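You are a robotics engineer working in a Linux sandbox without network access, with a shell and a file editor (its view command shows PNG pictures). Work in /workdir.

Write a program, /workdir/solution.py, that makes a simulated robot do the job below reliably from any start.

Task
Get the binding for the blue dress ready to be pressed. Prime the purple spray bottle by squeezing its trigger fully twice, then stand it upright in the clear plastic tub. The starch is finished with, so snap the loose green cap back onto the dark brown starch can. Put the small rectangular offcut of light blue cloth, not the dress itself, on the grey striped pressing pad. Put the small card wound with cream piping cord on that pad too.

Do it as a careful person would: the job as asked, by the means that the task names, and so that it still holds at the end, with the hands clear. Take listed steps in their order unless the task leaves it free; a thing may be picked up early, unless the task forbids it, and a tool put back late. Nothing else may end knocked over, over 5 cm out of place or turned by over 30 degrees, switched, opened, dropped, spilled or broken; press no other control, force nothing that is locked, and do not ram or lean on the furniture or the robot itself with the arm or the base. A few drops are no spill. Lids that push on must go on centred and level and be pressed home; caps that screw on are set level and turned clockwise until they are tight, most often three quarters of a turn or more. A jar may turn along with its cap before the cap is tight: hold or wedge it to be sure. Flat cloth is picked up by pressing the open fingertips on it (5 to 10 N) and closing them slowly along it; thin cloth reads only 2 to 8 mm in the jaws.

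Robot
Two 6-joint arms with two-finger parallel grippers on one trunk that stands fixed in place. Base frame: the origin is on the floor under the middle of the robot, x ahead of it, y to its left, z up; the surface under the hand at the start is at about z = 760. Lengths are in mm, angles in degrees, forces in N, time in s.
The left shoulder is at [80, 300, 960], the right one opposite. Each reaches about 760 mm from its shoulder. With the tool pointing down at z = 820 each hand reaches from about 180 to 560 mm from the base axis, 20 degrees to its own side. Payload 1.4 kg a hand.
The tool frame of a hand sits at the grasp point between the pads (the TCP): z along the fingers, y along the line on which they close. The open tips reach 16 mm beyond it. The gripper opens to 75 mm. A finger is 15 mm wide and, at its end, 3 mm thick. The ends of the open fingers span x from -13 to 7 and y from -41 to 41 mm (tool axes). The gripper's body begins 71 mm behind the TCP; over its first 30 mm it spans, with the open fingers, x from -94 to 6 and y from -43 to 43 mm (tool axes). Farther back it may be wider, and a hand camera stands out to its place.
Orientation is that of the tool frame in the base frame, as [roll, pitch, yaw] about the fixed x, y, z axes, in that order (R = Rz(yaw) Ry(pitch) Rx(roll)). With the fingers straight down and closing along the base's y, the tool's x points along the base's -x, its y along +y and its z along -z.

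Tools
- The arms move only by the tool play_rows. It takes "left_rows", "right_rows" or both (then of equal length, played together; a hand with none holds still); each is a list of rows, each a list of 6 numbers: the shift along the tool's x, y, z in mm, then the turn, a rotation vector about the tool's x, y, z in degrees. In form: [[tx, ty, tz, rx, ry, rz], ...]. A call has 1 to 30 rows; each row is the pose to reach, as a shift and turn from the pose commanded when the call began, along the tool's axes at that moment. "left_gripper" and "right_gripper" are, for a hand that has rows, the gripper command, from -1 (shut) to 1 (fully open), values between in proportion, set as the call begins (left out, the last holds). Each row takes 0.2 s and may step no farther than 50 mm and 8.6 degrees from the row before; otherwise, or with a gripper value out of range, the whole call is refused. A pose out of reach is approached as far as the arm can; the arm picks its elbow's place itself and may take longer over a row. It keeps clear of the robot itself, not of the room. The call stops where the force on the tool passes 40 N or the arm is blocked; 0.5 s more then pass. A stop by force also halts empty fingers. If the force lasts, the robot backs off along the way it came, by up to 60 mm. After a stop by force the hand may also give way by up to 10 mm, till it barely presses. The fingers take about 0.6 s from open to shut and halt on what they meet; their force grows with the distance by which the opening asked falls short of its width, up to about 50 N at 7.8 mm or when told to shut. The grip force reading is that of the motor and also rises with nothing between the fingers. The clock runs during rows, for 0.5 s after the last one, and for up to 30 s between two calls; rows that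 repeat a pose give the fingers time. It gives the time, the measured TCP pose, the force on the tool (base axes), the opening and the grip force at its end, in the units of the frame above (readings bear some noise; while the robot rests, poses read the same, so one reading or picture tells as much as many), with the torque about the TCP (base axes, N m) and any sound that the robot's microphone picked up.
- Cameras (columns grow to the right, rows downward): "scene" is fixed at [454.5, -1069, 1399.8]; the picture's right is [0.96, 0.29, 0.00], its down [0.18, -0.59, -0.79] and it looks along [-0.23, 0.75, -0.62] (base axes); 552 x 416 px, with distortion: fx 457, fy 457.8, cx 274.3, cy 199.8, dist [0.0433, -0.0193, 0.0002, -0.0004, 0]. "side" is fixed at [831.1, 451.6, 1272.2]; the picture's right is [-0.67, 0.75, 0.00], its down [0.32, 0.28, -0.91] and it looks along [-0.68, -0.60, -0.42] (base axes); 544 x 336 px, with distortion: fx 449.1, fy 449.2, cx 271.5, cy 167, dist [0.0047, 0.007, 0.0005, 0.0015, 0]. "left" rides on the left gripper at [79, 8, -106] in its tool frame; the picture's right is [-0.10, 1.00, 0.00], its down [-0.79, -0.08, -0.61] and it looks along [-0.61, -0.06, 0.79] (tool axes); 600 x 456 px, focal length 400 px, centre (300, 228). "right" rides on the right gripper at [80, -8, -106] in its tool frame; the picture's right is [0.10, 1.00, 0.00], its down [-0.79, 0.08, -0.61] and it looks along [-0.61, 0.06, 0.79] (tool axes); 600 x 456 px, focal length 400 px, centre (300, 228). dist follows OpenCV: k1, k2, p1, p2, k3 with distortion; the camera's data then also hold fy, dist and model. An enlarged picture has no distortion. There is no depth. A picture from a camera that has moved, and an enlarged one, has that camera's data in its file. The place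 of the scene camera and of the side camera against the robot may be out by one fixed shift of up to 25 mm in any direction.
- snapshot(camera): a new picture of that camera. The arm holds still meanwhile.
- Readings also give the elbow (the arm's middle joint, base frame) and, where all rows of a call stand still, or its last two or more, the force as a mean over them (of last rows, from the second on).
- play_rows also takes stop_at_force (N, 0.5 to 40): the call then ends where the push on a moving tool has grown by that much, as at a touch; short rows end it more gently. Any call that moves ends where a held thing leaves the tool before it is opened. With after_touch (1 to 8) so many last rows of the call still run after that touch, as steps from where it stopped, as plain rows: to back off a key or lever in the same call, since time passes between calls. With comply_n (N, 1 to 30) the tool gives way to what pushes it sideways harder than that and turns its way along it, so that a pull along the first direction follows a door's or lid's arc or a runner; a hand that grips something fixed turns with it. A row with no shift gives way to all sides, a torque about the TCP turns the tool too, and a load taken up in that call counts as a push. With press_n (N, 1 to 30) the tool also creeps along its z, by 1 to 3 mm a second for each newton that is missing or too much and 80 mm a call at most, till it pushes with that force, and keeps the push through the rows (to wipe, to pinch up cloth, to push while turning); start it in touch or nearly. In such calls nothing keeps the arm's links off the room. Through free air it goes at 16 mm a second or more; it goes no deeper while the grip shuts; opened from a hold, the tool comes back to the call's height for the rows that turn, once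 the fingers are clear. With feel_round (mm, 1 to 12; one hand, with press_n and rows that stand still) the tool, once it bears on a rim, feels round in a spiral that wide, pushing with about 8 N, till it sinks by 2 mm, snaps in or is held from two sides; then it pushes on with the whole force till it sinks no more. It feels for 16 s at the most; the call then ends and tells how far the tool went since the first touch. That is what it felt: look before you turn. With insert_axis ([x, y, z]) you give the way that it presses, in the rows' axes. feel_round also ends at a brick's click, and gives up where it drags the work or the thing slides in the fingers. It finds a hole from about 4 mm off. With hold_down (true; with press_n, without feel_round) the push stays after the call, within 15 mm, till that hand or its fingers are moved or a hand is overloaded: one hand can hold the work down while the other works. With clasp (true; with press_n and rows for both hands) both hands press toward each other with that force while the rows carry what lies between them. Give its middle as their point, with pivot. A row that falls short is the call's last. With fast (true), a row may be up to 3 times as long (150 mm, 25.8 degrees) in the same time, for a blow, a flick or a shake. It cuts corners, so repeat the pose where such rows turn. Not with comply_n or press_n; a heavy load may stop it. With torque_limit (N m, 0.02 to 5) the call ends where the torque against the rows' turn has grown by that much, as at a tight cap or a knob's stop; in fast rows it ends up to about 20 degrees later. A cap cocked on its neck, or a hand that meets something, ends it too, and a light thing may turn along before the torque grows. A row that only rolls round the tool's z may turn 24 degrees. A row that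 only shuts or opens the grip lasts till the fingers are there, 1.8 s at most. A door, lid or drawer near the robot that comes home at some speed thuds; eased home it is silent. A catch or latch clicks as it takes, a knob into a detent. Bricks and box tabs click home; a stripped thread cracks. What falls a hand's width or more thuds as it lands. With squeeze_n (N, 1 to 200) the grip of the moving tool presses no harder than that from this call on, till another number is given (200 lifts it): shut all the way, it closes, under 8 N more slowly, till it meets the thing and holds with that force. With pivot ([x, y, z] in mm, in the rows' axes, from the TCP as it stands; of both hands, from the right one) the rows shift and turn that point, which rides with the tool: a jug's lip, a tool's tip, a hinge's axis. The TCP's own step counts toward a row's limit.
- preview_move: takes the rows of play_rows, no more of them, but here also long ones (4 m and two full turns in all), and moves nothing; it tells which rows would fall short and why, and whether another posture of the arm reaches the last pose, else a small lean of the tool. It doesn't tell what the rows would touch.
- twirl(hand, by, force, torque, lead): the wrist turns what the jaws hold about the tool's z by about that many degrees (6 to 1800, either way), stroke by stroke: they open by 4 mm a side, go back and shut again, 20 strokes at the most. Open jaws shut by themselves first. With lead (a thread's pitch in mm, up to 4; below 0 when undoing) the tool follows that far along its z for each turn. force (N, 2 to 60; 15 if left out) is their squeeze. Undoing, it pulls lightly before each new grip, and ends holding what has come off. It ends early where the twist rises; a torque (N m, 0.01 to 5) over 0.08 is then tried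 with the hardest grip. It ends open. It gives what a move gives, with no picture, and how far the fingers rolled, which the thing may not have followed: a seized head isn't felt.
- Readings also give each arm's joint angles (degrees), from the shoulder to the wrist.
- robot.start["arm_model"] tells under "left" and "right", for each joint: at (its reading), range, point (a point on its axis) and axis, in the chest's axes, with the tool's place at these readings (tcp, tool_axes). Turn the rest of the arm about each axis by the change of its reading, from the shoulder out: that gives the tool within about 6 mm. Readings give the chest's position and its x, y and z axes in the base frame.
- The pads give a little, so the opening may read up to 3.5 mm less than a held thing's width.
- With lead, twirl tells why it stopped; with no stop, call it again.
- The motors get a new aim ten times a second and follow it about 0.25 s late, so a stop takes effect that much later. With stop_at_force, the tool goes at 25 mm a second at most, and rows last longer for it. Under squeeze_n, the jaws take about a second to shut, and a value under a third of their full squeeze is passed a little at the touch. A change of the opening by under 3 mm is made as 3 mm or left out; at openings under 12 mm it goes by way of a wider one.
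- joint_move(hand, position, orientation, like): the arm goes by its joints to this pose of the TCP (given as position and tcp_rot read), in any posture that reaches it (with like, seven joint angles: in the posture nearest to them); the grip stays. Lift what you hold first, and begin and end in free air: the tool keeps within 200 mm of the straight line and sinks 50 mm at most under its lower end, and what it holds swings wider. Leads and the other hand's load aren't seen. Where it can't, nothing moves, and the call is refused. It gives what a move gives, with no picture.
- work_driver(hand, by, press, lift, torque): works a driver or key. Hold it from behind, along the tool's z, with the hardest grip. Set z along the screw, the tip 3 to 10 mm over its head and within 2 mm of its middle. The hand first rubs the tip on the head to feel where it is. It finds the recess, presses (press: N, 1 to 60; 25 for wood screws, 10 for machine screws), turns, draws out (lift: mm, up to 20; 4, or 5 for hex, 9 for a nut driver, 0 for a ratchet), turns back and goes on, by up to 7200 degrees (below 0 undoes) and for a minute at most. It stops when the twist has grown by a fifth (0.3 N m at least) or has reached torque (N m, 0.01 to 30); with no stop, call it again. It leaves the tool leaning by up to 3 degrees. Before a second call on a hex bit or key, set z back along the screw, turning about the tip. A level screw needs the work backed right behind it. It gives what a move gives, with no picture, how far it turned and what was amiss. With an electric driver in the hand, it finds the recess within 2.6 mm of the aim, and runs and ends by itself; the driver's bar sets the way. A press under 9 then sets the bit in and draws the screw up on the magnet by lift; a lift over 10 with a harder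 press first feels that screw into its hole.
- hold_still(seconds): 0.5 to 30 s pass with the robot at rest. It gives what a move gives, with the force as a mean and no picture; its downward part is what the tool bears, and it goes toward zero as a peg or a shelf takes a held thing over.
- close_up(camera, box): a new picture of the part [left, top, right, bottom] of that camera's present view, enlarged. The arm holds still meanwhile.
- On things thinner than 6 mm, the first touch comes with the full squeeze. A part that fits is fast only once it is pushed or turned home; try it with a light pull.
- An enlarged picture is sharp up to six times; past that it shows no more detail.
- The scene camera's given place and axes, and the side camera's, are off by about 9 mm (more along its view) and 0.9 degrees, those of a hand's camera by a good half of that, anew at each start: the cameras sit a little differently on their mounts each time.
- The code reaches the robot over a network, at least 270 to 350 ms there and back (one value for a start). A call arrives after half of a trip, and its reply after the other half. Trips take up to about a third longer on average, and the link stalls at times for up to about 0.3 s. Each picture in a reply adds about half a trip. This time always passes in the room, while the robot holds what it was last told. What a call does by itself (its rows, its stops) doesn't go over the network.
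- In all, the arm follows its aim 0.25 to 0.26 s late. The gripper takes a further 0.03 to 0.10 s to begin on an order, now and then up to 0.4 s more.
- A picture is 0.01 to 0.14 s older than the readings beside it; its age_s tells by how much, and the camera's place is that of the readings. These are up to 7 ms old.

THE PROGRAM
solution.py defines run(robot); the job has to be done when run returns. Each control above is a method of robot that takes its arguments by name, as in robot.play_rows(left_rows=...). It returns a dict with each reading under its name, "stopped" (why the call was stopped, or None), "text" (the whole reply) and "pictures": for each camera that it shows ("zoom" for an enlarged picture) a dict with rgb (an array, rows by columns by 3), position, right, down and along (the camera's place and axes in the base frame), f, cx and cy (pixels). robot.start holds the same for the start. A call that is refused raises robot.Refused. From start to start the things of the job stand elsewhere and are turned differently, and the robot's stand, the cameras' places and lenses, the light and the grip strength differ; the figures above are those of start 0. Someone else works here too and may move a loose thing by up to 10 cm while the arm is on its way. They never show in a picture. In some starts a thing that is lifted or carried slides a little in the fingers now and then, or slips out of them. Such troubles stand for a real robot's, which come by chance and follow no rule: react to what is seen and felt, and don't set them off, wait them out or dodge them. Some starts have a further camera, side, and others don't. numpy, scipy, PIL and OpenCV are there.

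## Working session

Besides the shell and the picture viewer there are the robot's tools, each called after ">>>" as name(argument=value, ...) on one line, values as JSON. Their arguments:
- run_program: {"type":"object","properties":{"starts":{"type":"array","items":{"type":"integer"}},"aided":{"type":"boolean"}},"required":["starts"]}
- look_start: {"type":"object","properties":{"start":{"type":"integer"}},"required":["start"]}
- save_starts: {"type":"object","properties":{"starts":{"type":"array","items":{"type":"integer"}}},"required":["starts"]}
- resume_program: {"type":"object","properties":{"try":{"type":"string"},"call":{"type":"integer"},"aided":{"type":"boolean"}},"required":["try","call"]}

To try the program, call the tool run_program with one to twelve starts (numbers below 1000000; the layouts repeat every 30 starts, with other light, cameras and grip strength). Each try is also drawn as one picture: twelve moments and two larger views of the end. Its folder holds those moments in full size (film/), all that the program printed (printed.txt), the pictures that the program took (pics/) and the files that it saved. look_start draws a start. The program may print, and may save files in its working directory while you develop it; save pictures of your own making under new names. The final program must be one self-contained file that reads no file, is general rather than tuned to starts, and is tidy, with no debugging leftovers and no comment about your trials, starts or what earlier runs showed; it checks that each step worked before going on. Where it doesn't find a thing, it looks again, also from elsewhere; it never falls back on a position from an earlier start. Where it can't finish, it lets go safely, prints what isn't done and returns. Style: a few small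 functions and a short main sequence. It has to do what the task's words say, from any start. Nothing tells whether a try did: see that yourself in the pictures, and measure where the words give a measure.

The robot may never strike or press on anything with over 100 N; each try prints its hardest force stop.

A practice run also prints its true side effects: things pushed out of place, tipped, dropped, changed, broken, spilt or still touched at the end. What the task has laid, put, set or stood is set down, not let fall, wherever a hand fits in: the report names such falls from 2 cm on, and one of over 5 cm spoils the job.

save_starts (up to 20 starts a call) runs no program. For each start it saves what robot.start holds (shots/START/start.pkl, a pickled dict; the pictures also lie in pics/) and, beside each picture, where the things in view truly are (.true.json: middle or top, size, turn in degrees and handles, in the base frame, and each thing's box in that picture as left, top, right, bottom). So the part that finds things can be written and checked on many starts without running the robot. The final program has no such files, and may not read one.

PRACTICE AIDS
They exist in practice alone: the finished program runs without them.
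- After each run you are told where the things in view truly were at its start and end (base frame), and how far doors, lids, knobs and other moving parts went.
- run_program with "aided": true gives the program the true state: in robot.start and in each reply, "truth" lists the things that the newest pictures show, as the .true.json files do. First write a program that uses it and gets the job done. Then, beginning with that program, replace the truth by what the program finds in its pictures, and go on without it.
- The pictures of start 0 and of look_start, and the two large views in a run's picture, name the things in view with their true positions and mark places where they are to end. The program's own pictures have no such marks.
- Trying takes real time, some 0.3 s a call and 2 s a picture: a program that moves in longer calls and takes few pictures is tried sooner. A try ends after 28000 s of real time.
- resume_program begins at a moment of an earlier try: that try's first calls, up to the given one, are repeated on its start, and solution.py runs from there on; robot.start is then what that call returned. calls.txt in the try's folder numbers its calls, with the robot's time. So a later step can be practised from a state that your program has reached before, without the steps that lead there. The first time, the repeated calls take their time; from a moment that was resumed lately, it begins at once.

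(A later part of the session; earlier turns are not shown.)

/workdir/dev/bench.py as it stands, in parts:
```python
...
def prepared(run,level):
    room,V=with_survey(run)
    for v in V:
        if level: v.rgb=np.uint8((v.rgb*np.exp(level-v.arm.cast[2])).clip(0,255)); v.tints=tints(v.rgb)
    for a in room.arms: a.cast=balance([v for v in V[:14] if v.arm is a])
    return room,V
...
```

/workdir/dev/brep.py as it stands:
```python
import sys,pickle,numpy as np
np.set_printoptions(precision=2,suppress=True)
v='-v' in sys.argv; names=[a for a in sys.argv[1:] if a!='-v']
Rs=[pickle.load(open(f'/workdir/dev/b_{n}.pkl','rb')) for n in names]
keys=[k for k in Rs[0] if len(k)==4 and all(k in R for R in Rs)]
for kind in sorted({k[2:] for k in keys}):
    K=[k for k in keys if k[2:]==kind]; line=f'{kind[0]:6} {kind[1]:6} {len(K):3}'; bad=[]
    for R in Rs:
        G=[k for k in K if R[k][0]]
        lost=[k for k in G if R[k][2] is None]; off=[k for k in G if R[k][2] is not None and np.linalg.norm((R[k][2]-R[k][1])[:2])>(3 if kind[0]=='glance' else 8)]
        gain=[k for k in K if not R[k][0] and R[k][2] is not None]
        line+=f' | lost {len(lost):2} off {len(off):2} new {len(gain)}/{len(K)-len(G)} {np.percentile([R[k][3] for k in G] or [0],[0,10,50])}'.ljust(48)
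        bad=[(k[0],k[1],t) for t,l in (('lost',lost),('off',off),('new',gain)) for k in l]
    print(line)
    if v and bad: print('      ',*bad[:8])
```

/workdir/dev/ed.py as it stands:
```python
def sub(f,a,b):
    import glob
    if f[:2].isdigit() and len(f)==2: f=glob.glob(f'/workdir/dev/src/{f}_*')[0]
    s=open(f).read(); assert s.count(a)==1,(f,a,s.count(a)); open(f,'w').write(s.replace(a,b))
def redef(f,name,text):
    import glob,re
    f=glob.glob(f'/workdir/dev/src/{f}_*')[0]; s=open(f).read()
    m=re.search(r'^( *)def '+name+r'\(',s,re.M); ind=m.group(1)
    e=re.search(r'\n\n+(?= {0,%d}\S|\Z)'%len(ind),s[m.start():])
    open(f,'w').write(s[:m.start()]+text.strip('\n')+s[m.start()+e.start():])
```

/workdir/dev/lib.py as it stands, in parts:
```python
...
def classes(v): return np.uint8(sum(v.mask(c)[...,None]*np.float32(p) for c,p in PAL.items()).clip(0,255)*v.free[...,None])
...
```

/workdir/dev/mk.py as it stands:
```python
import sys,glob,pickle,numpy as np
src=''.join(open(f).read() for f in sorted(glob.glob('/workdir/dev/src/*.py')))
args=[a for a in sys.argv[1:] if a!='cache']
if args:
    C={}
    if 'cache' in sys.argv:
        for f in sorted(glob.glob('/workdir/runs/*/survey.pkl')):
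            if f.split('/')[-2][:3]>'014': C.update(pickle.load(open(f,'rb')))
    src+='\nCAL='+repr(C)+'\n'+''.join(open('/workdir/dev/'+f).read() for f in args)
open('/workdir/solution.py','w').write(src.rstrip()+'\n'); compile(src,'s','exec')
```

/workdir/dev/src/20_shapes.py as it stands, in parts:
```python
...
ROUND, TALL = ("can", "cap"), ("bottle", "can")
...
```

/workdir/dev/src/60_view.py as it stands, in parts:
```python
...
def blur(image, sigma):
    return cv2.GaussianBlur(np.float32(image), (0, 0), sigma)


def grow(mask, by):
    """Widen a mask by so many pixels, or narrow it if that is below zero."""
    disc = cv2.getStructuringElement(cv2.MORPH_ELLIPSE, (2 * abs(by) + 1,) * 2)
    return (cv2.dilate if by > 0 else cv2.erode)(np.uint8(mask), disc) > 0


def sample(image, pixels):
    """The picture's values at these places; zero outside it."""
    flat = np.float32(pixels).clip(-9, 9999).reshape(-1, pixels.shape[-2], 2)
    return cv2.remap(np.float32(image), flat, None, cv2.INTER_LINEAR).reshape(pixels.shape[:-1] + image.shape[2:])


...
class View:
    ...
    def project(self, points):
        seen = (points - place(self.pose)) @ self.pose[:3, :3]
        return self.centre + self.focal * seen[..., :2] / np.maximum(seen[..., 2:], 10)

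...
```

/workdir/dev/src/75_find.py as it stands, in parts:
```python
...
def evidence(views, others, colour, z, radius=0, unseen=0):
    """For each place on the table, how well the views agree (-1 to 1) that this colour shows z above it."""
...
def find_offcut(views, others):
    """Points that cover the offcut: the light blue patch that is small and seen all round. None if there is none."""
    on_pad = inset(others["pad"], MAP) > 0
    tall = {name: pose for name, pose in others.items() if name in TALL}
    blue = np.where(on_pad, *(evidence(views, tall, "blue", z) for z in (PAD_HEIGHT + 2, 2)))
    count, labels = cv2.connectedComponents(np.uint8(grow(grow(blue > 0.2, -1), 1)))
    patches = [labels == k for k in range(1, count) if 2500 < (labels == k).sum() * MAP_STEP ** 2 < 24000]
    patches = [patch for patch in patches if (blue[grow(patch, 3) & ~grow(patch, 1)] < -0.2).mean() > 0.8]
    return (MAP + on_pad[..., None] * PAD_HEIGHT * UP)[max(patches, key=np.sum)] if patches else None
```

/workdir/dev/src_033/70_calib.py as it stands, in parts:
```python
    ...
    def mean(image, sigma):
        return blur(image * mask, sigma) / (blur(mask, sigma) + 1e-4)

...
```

View /workdir/view/s9.png

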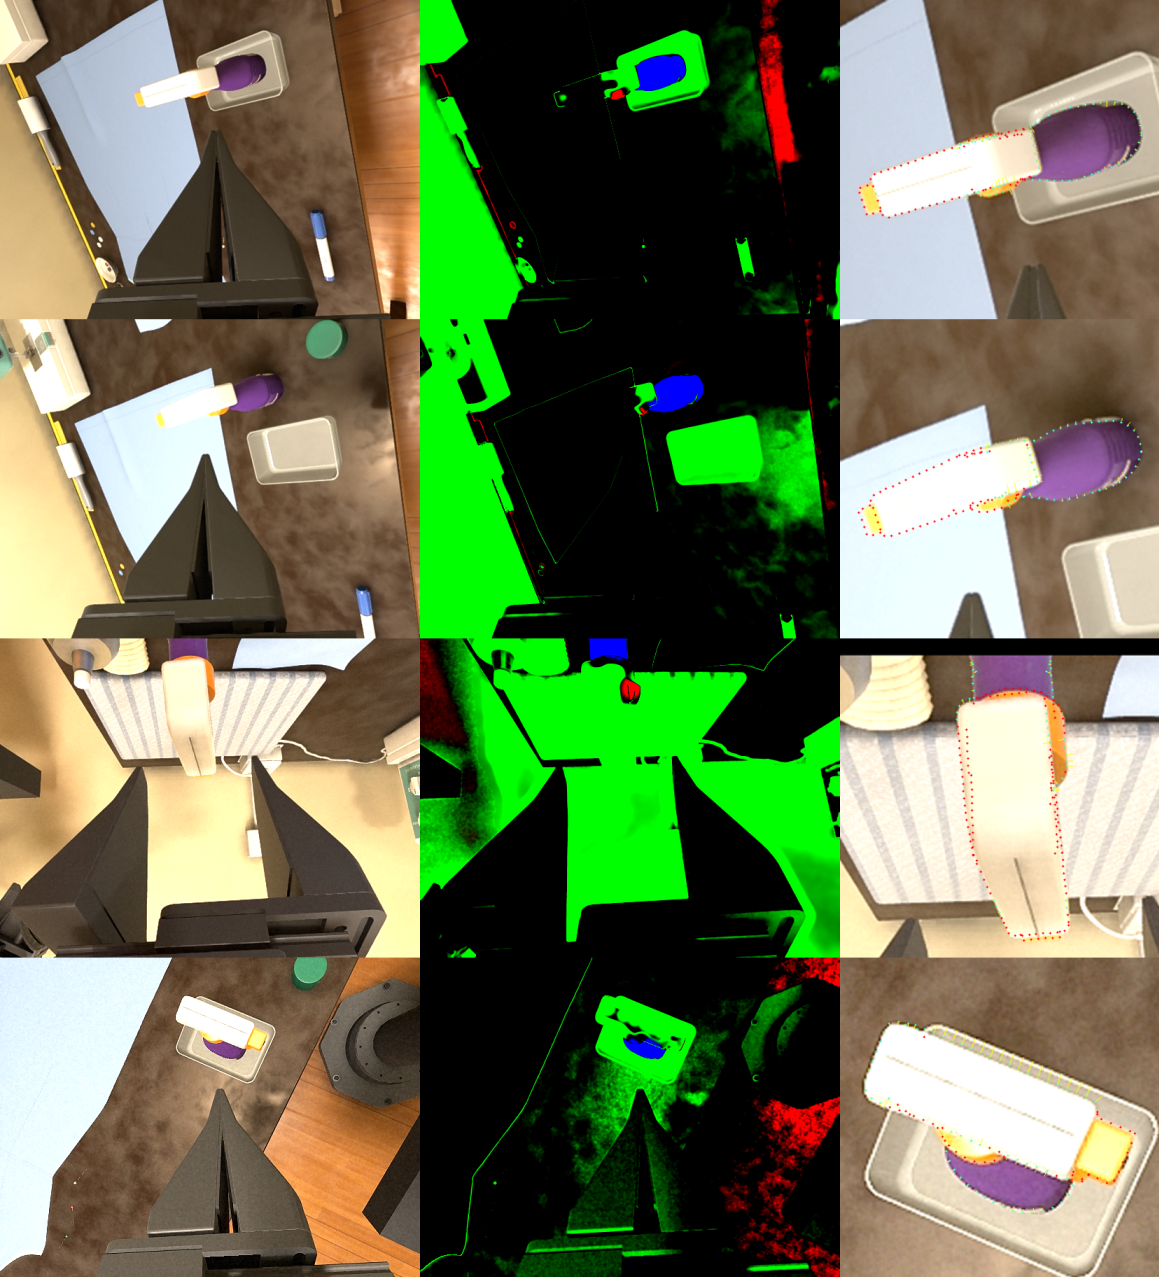

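```bash
cd /workdir/dev; pkill -f bench.py; python - <<'E'
from ed import *
redef('60','tints','''
def tints(rgb):
    """For each pixel, the logarithms of red over green, of blue over green, and of the brightness.

    What is overexposed is brighter than it reads; where red is, the hue is as warm as that of bright pixels nearby.
    """
    logs, burnt = np.log(blur(rgb, 1) + 4), blur(rgb, 0.7) > 250
    lost = grow(burnt[..., 0], 1)
    weights = ~lost * np.exp(4 * (logs.max(2) - np.log(255))) + 1e-3
    red, yellow = (np.where(lost, np.maximum(warmth, blur(warmth * weights, 4) / blur(weights, 4)), warmth)
                   for warmth in (logs[..., 0] - logs[..., 1], logs[..., 1] - logs[..., 2]))
    return np.float32(np.dstack([red, 0.13 * (burnt[..., 2] & ~lost) - yellow, logs.mean(2) + 0.3 * burnt.all(2)]))
''')
E
(python bench.py src 0 "[-27:-1]" new0 > /tmp/b0.txt 2>&1 &) ; python bench.py src 5.55 "[-27:-1]" newB > /tmp/bB.txt 2>&1; cat /tmp/b0.txt /tmp/bB.txt;  python brep.py old0 new0 -v; python brep.py oldB newB -v
```

```text
first  bottle  25 | lost  0 off  0 new 0/0 [0.75 0.78 0.8 ]       | lost  0 off  0 new 0/0 [0.75 0.78 0.8 ]      
first  can     25 | lost  0 off  0 new 0/0 [0.44 0.48 0.52]       | lost  0 off  0 new 0/0 [0.44 0.48 0.52]      
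first  cap     25 | lost  0 off  0 new 0/0 [0.88 0.89 0.92]       | lost  0 off  0 new 0/0 [0.88 0.89 0.92]      
first  card    25 | lost  0 off  0 new 0/0 [0.55 0.83 0.87]       | lost  0 off  0 new 0/0 [0.81 0.85 0.88]      
first  pad     25 | lost  0 off  1 new 0/0 [0.57 0.64 0.68]       | lost  0 off  1 new 0/0 [0.57 0.64 0.69]      
       ('031_start210', 13, 'off')
first  tub     25 | lost  0 off  0 new 0/0 [0.71 0.78 0.84]       | lost  0 off  0 new 0/0 [0.74 0.8  0.85]      
glance bottle 207 | lost  0 off  0 new 0/0 [0.34 0.52 0.7 ]       | lost  0 off  0 new 0/0 [0.34 0.52 0.7 ]      
glance can     25 | lost  0 off  0 new 0/0 [0.27 0.29 0.34]       | lost  0 off  0 new 0/0 [0.27 0.29 0.34]      
glance cap     52 | lost  0 off  0 new 0/0 [0.55 0.64 0.77]       | lost  0 off  0 new 0/0 [0.55 0.64 0.77]      
glance card    53 | lost  0 off  0 new 1/1 [0.5  0.67 0.72]       | lost  0 off  0 new 1/1 [0.5  0.67 0.72]      
       ('034_start240', 64, 'new')
glance tub     25 | lost  0 off  0 new 0/25 [0. 0. 0.]            | lost  0 off  0 new 0/25 [0. 0. 0.]           
spot   bottle  55 | lost  0 off  0 new 0/1 [0.43 0.55 0.68]       | lost  0 off  0 new 1/1 [0.45 0.55 0.68]      
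       ('027_start180', 25, 'new')
spot   cap     28 | lost  0 off  0 new 0/2 [0.5  0.61 0.69]       | lost  0 off  0 new 0/2 [0.5  0.61 0.69]      
spot   card    31 | lost  0 off  0 new 0/5 [0.57 0.61 0.68]       | lost  0 off  0 new 5/5 [0.57 0.61 0.68]      
       ('034_start240', 66, 'new') ('034_start240', 78, 'new') ('034_start240', 90, 'new') ('034_start240', 102, 'new') ('034_start240', 114, 'new')
spot   offcut  52 | lost  0 off  0 new 0/2 [0.48 0.56 0.86]       | lost  0 off  0 new 0/2 [0.48 0.56 0.82]      
spot   pad     50 | lost  0 off  0 new 0/0 [0.4  0.6  0.78]       | lost  0 off  1 new 0/0 [0.41 0.6  0.78]      
       ('034_start240', 63, 'off')
spot   tub     84 | lost  0 off  0 new 0/3 [0.5  0.74 0.83]       | lost  0 off  0 new 3/3 [0.59 0.76 0.83]      
       ('034_start240', 21, 'new') ('034_start240', 39, 'new') ('034_start240', 41, 'new')
first  bottle  25 | lost  0 off  0 new 0/0 [0.69 0.7  0.75]       | lost  0 off  0 new 0/0 [0.7  0.74 0.77]      
first  can     25 | lost  0 off  0 new 0/0 [0.44 0.48 0.53]       | lost  0 off  0 new 0/0 [0.44 0.48 0.52]      
first  cap     25 | lost  0 off  0 new 0/0 [0.86 0.87 0.91]       | lost  0 off  0 new 0/0 [0.86 0.88 0.91]      
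first  card    25 | lost 17 off  0 new 0/0 [0.09 0.18 0.27]       | lost  0 off  0 new 0/0 [0.47 0.61 0.83]      
first  pad     25 | lost  0 off  1 new 0/0 [0.54 0.58 0.64]       | lost  0 off  1 new 0/0 [0.55 0.64 0.68]      
       ('031_start210', 13, 'off')
first  tub     25 | lost  0 off  0 new 0/0 [0.71 0.76 0.84]       | lost  0 off  0 new 0/0 [0.73 0.78 0.85]      
glance bottle 207 | lost  0 off  3 new 0/0 [0.32 0.49 0.63]       | lost  1 off  1 new 0/0 [0.23 0.46 0.64]      
       ('026_start170', 14, 'lost') ('027_start175', 14, 'off')
glance can     25 | lost  0 off  0 new 0/0 [0.27 0.29 0.34]       | lost  0 off  0 new 0/0 [0.27 0.29 0.35]      
glance cap     52 | lost  0 off  0 new 0/0 [0.55 0.64 0.78]       | lost  0 off  0 new 0/0 [0.55 0.65 0.78]      
glance card    53 | lost  3 off  4 new 1/1 [0.29 0.57 0.66]       | lost  0 off  1 new 1/1 [0.43 0.65 0.72]      
       ('027_start182', 52, 'off') ('034_start240', 64, 'new')
glance tub     25 | lost  0 off  0 new 0/25 [0. 0. 0.]            | lost  0 off  0 new 0/25 [0. 0. 0.]           
spot   bottle  55 | lost  1 off  0 new 0/1 [0.38 0.44 0.54]       | lost  2 off  0 new 1/1 [0.34 0.48 0.62]      
       ('026_start173', 35, 'lost') ('027_start183', 30, 'lost') ('027_start180', 25, 'new')
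spot   cap     28 | lost  1 off  0 new 0/2 [0.43 0.51 0.61]       | lost  1 off  0 new 0/2 [0.44 0.56 0.62]      
       ('031_start210', 40, 'lost')
spot   card    31 | lost  9 off  2 new 0/5 [0.4  0.41 0.47]       | lost  1 off  0 new 5/5 [0.45 0.5  0.61]      
       ('026_start168', 54, 'lost') ('034_start240', 66, 'new') ('034_start240', 78, 'new') ('034_start240', 90, 'new') ('034_start240', 102, 'new') ('034_start240', 114, 'new')
spot   offcut  52 | lost  1 off  0 new 1/2 [0.   0.57 0.86]       | lost  6 off  0 new 0/2 [0.   0.   0.69]      
       ('026_start164', 13, 'lost') ('026_start171', 13, 'lost') ('026_start173', 13, 'lost') ('027_start184', 13, 'lost') ('027_start185', 13, 'lost') ('031_start210', 43, 'lost')
spot   pad     50 | lost  0 off  0 new 0/0 [0.41 0.61 0.72]       | lost  0 off  1 new 0/0 [0.41 0.6  0.77]      
       ('034_start240', 63, 'off')
spot   tub     84 | lost  0 off  0 new 0/3 [0.5  0.73 0.82]       | lost  0 off  0 new 3/3 [0.59 0.76 0.82]      
       ('034_start240', 21, 'new') ('034_start240', 39, 'new') ('034_start240', 41, 'new')
```

```bash
cd /workdir/dev; cat > y9.py <<'E'
import sys
sys.argv=['','src','0','[:0]','x']
exec(open('/workdir/dev/bench.py').read())
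ims=[]
for run in ('026_start164','026_start171','027_start184','027_start185'):
    room,V=prepared(run,5.55); P=V[14].d['poses']; c=V[14].d['offcut'].mean(0); print([a.cast for a in room.arms])
    W=sorted(V[:14],key=lambda v:-sample(v.free,v.project(V[14].d['offcut'])).mean())[:2]
    blue=evidence(V[:14],{k:P[k] for k in TALL},'blue',2)
    ims+=[np.hstack([W[0].rgb,classes(W[0]),W[1].rgb,classes(W[1]),cv2.resize(np.uint8(np.dstack([blue*127+128]*3)),(324,456))])]
cv2.imwrite('/workdir/view/s9.png',cv2.resize(np.vstack(ims),None,fx=.55,fy=.55,interpolation=cv2.INTER_AREA)[...,::-1])
E
python y9.py
```

```text
[array([-0.11,  0.09,  5.53], dtype=float32), array([-0.06,  0.08,  5.59], dtype=float32)]
[array([0.01, 0.05, 5.54], dtype=float32), array([-0.07,  0.12,  5.62], dtype=float32)]
[array([-0.03,  0.11,  5.5 ], dtype=float32), array([-0.06,  0.12,  5.58], dtype=float32)]
[array([-0.06,  0.17,  5.47], dtype=float32), array([0.04, 0.1 , 5.58], dtype=float32)]
```

View /workdir/view/s9.png

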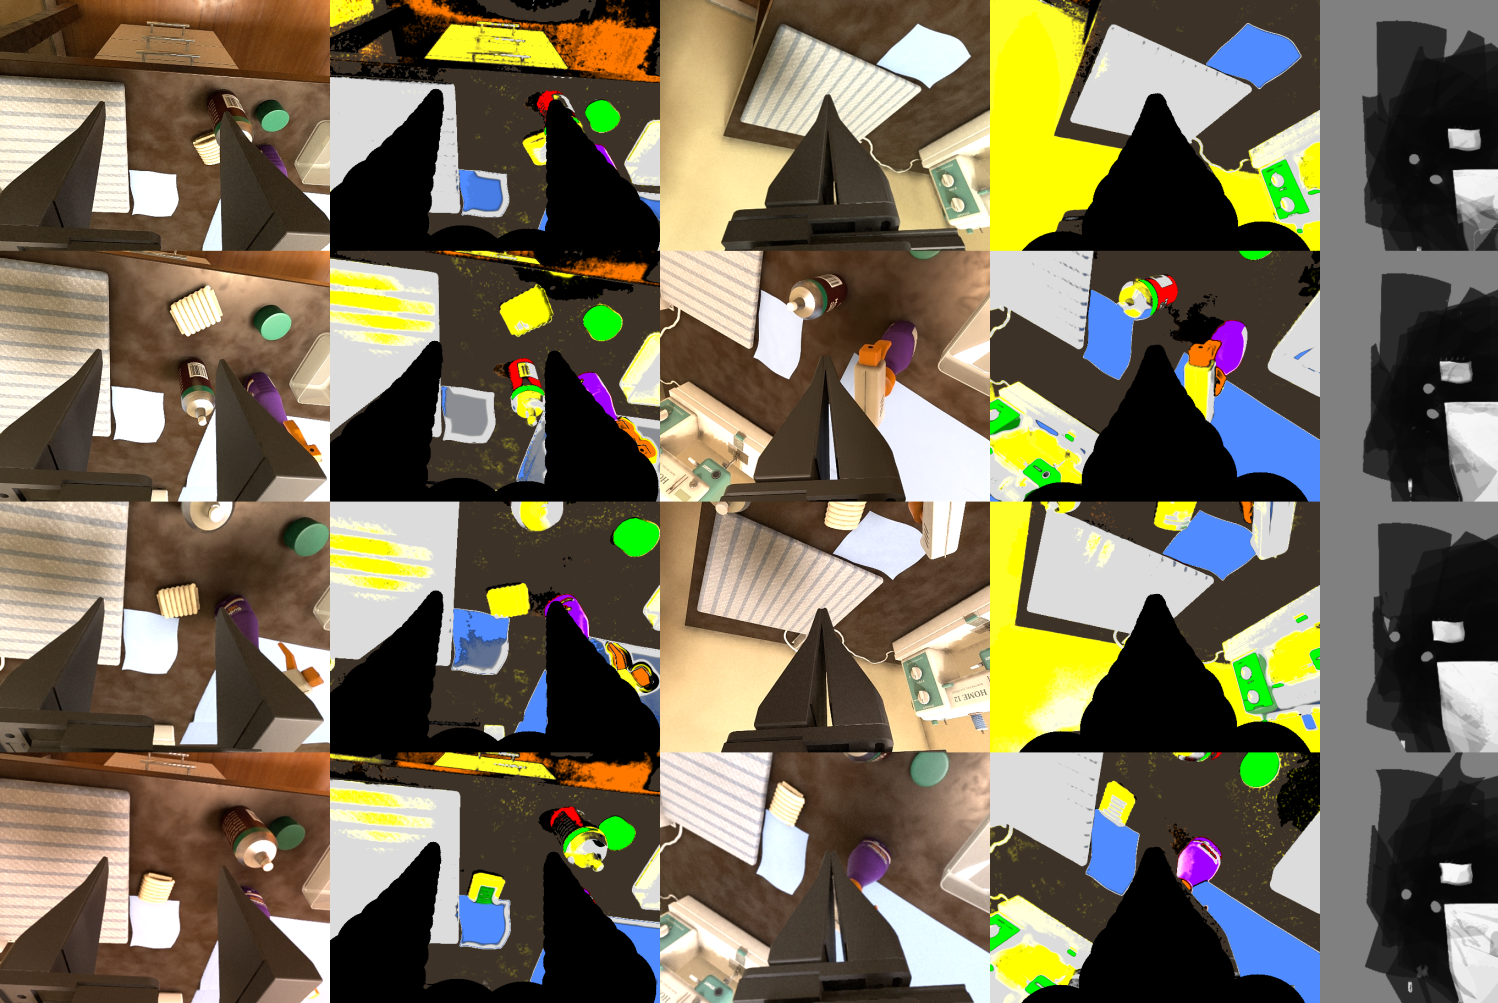

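```bash
cd /workdir/dev; python - <<'E'
from ed import *
sub('75','grow(patch, 3) & ~grow(patch, 1)','grow(patch, 4) & ~grow(patch, 2)')
E
(python bench.py src 0 "[-27:-1]" new0 offcut can bottle > /tmp/b0.txt 2>&1 &) ; python bench.py src 5.55 "[-27:-1]" newB offcut > /tmp/bB.txt 2>&1; sleep 100; cat /tmp/b0.txt /tmp/bB.txt;  python brep.py old0 new0 -v; python brep.py oldB newB -v
```

```text
first  bottle  17 | lost  0 off  0 new 0/0 [0.77 0.78 0.8 ]       | lost  0 off  0 new 0/0 [0.77 0.78 0.8 ]      
first  can     17 | lost  0 off  0 new 0/0 [0.45 0.48 0.52]       | lost  0 off  0 new 0/0 [0.45 0.48 0.52]      
glance bottle 140 | lost  0 off  0 new 0/0 [0.34 0.53 0.7 ]       | lost  0 off  0 new 0/0 [0.34 0.53 0.7 ]      
glance can     17 | lost  0 off  0 new 0/0 [0.27 0.29 0.34]       | lost  0 off  0 new 0/0 [0.27 0.29 0.34]      
spot   bottle  35 | lost  0 off  0 new 0/0 [0.5  0.57 0.68]       | lost  0 off  0 new 0/0 [0.5  0.56 0.68]      
spot   offcut  35 | lost  0 off  0 new 0/1 [0.48 0.55 0.82]       | lost  0 off  0 new 1/1 [0.48 0.55 0.82]      
       ('026_start167', 48, 'new')
spot   offcut  52 | lost  1 off  0 new 1/2 [0.   0.57 0.86]       | lost  1 off  2 new 1/2 [0.   0.56 0.77]      
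       ('031_start210', 43, 'lost') ('027_start184', 13, 'off') ('027_start185', 13, 'off') ('026_start167', 48, 'new')
```

```bash
cd /workdir/dev; sleep 60; python brep.py old0 new0; cp -r src src_036; python mk.py x_dbg.py; python unused.py; awk 'length>120' src/*.py
```

```text
first  bottle  22 | lost  0 off  0 new 0/0 [0.75 0.77 0.8 ]       | lost  0 off  0 new 0/0 [0.75 0.78 0.8 ]      
first  can     22 | lost  0 off  0 new 0/0 [0.44 0.47 0.52]       | lost  0 off  0 new 0/0 [0.44 0.47 0.52]      
glance bottle 183 | lost  0 off  0 new 0/0 [0.34 0.53 0.7 ]       | lost  0 off  0 new 0/0 [0.34 0.53 0.7 ]      
glance can     22 | lost  0 off  0 new 0/0 [0.27 0.3  0.34]       | lost  0 off  0 new 0/0 [0.27 0.3  0.34]      
spot   bottle  48 | lost  0 off  0 new 0/1 [0.44 0.56 0.68]       | lost  0 off  0 new 1/1 [0.45 0.55 0.68]      
spot   offcut  46 | lost  0 off  0 new 0/2 [0.48 0.56 0.82]       | lost  0 off  0 new 1/2 [0.48 0.56 0.82]      
long outline 27
long carrying_route 36
def run
def zoom
var _play {'commands'}
def run
var run {'s'}
def __getattr__
var __getattr__ {'s'}
var snapshot {'s'}
attr said
1702 148 p=room.robot.start['pictures']['scene']; s=apply(inverse(camera_pose(p)),X); u=np.array([p['cx'],p['cy']])+p['f']*s[:2]/s[2]; h=p['f']*half/s[2]
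1716 163 LOG.append(dict(hand=self.name,cmd=self.command,known=self.command_known,q=self.motors,tool=self.tool,o=o,r={k:v for k,v in self.reply.items() if k!='
1719 162 if not l.startswith(('clock','left_','right_','chest','stopped')) and l.strip() and 'joints allow' not in l and 'stops so far' not in l: say('  ',l[:1
1721 308 hook(View,'__init__',lambda r,self,room,arm,picture=None:VIEWS.append(dict(hand=arm.name,pose=self.pose,joints=self.joints,tool=arm.tool,cast=arm.cast
1724 186 hook(G,'glance',lambda r,room,arm,name,view=None,**k:say(f'v{len(VIEWS)-1} glance',arm.name,name,r is not None,*((pp(LAST['fit'][0]),round(LAST['fit']
1725 221 hook(G,'spot',lambda r,room,name,views,*a:say(f'v{len(VIEWS)-1} spot',name,len(views),r,round(LAST['fit'][1],2),'' if not r else pp(room.poses[name]) 
1726 179 hook(G,'check_hold',lambda r,room,arm,look=None:say(f'v{len(VIEWS)-1} hold',arm.load,arm.opening,place(arm.hold),pp(room.poses[arm.load]),round(LAST['
1727 167 hook(G,'plan_move',lambda r,room,name,*a,**k:say('plan',name,r[0].name,'tilt',round(180-lean(r[2]@r[1].tool)),r[0].reach(room.poses[name]@r[1].tool).r
1728 122 hook(Arm,'set_grip',lambda r,self,opening,squeeze=200:(opening==0 and r>1) and say('  grip',r,self.reading('grip_force')))
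1729 170 hook(Arm,'press',lambda r,self,f,j=None:f and say('  press',f,'' if j is None else place(self.tool)-place(self.frames(j)[-1]),self.reading('contact_fo
1737 335 say('TRUE cap-seat',R@(np.array(TRUE['starch can cap']['centre'])-TRUE['starch can']['centre']-(0,0,61)),'belief',R@(place(arm.tool@arm.hold)-place(se
1744 157 room.poses={k:np.array(p) for k,p in c['poses'].items()}; room.offcut=np.array(c['offcut']); room.floor=TABLE; room.desk=near_edge(room.poses['pad'])
1747 303 pickle.dump({round(float(room.robot.start['pictures']['scene']['position'][0]),1):dict(arms=[[x.round(6).tolist() for x in (a.offsets,a.mount,a.footin
1759 128 say('end; cpu',round(time.process_time())); pickle.dump(LOG,open('log.pkl','wb')); pickle.dump(VIEWS,open('views.pkl','wb'))
```

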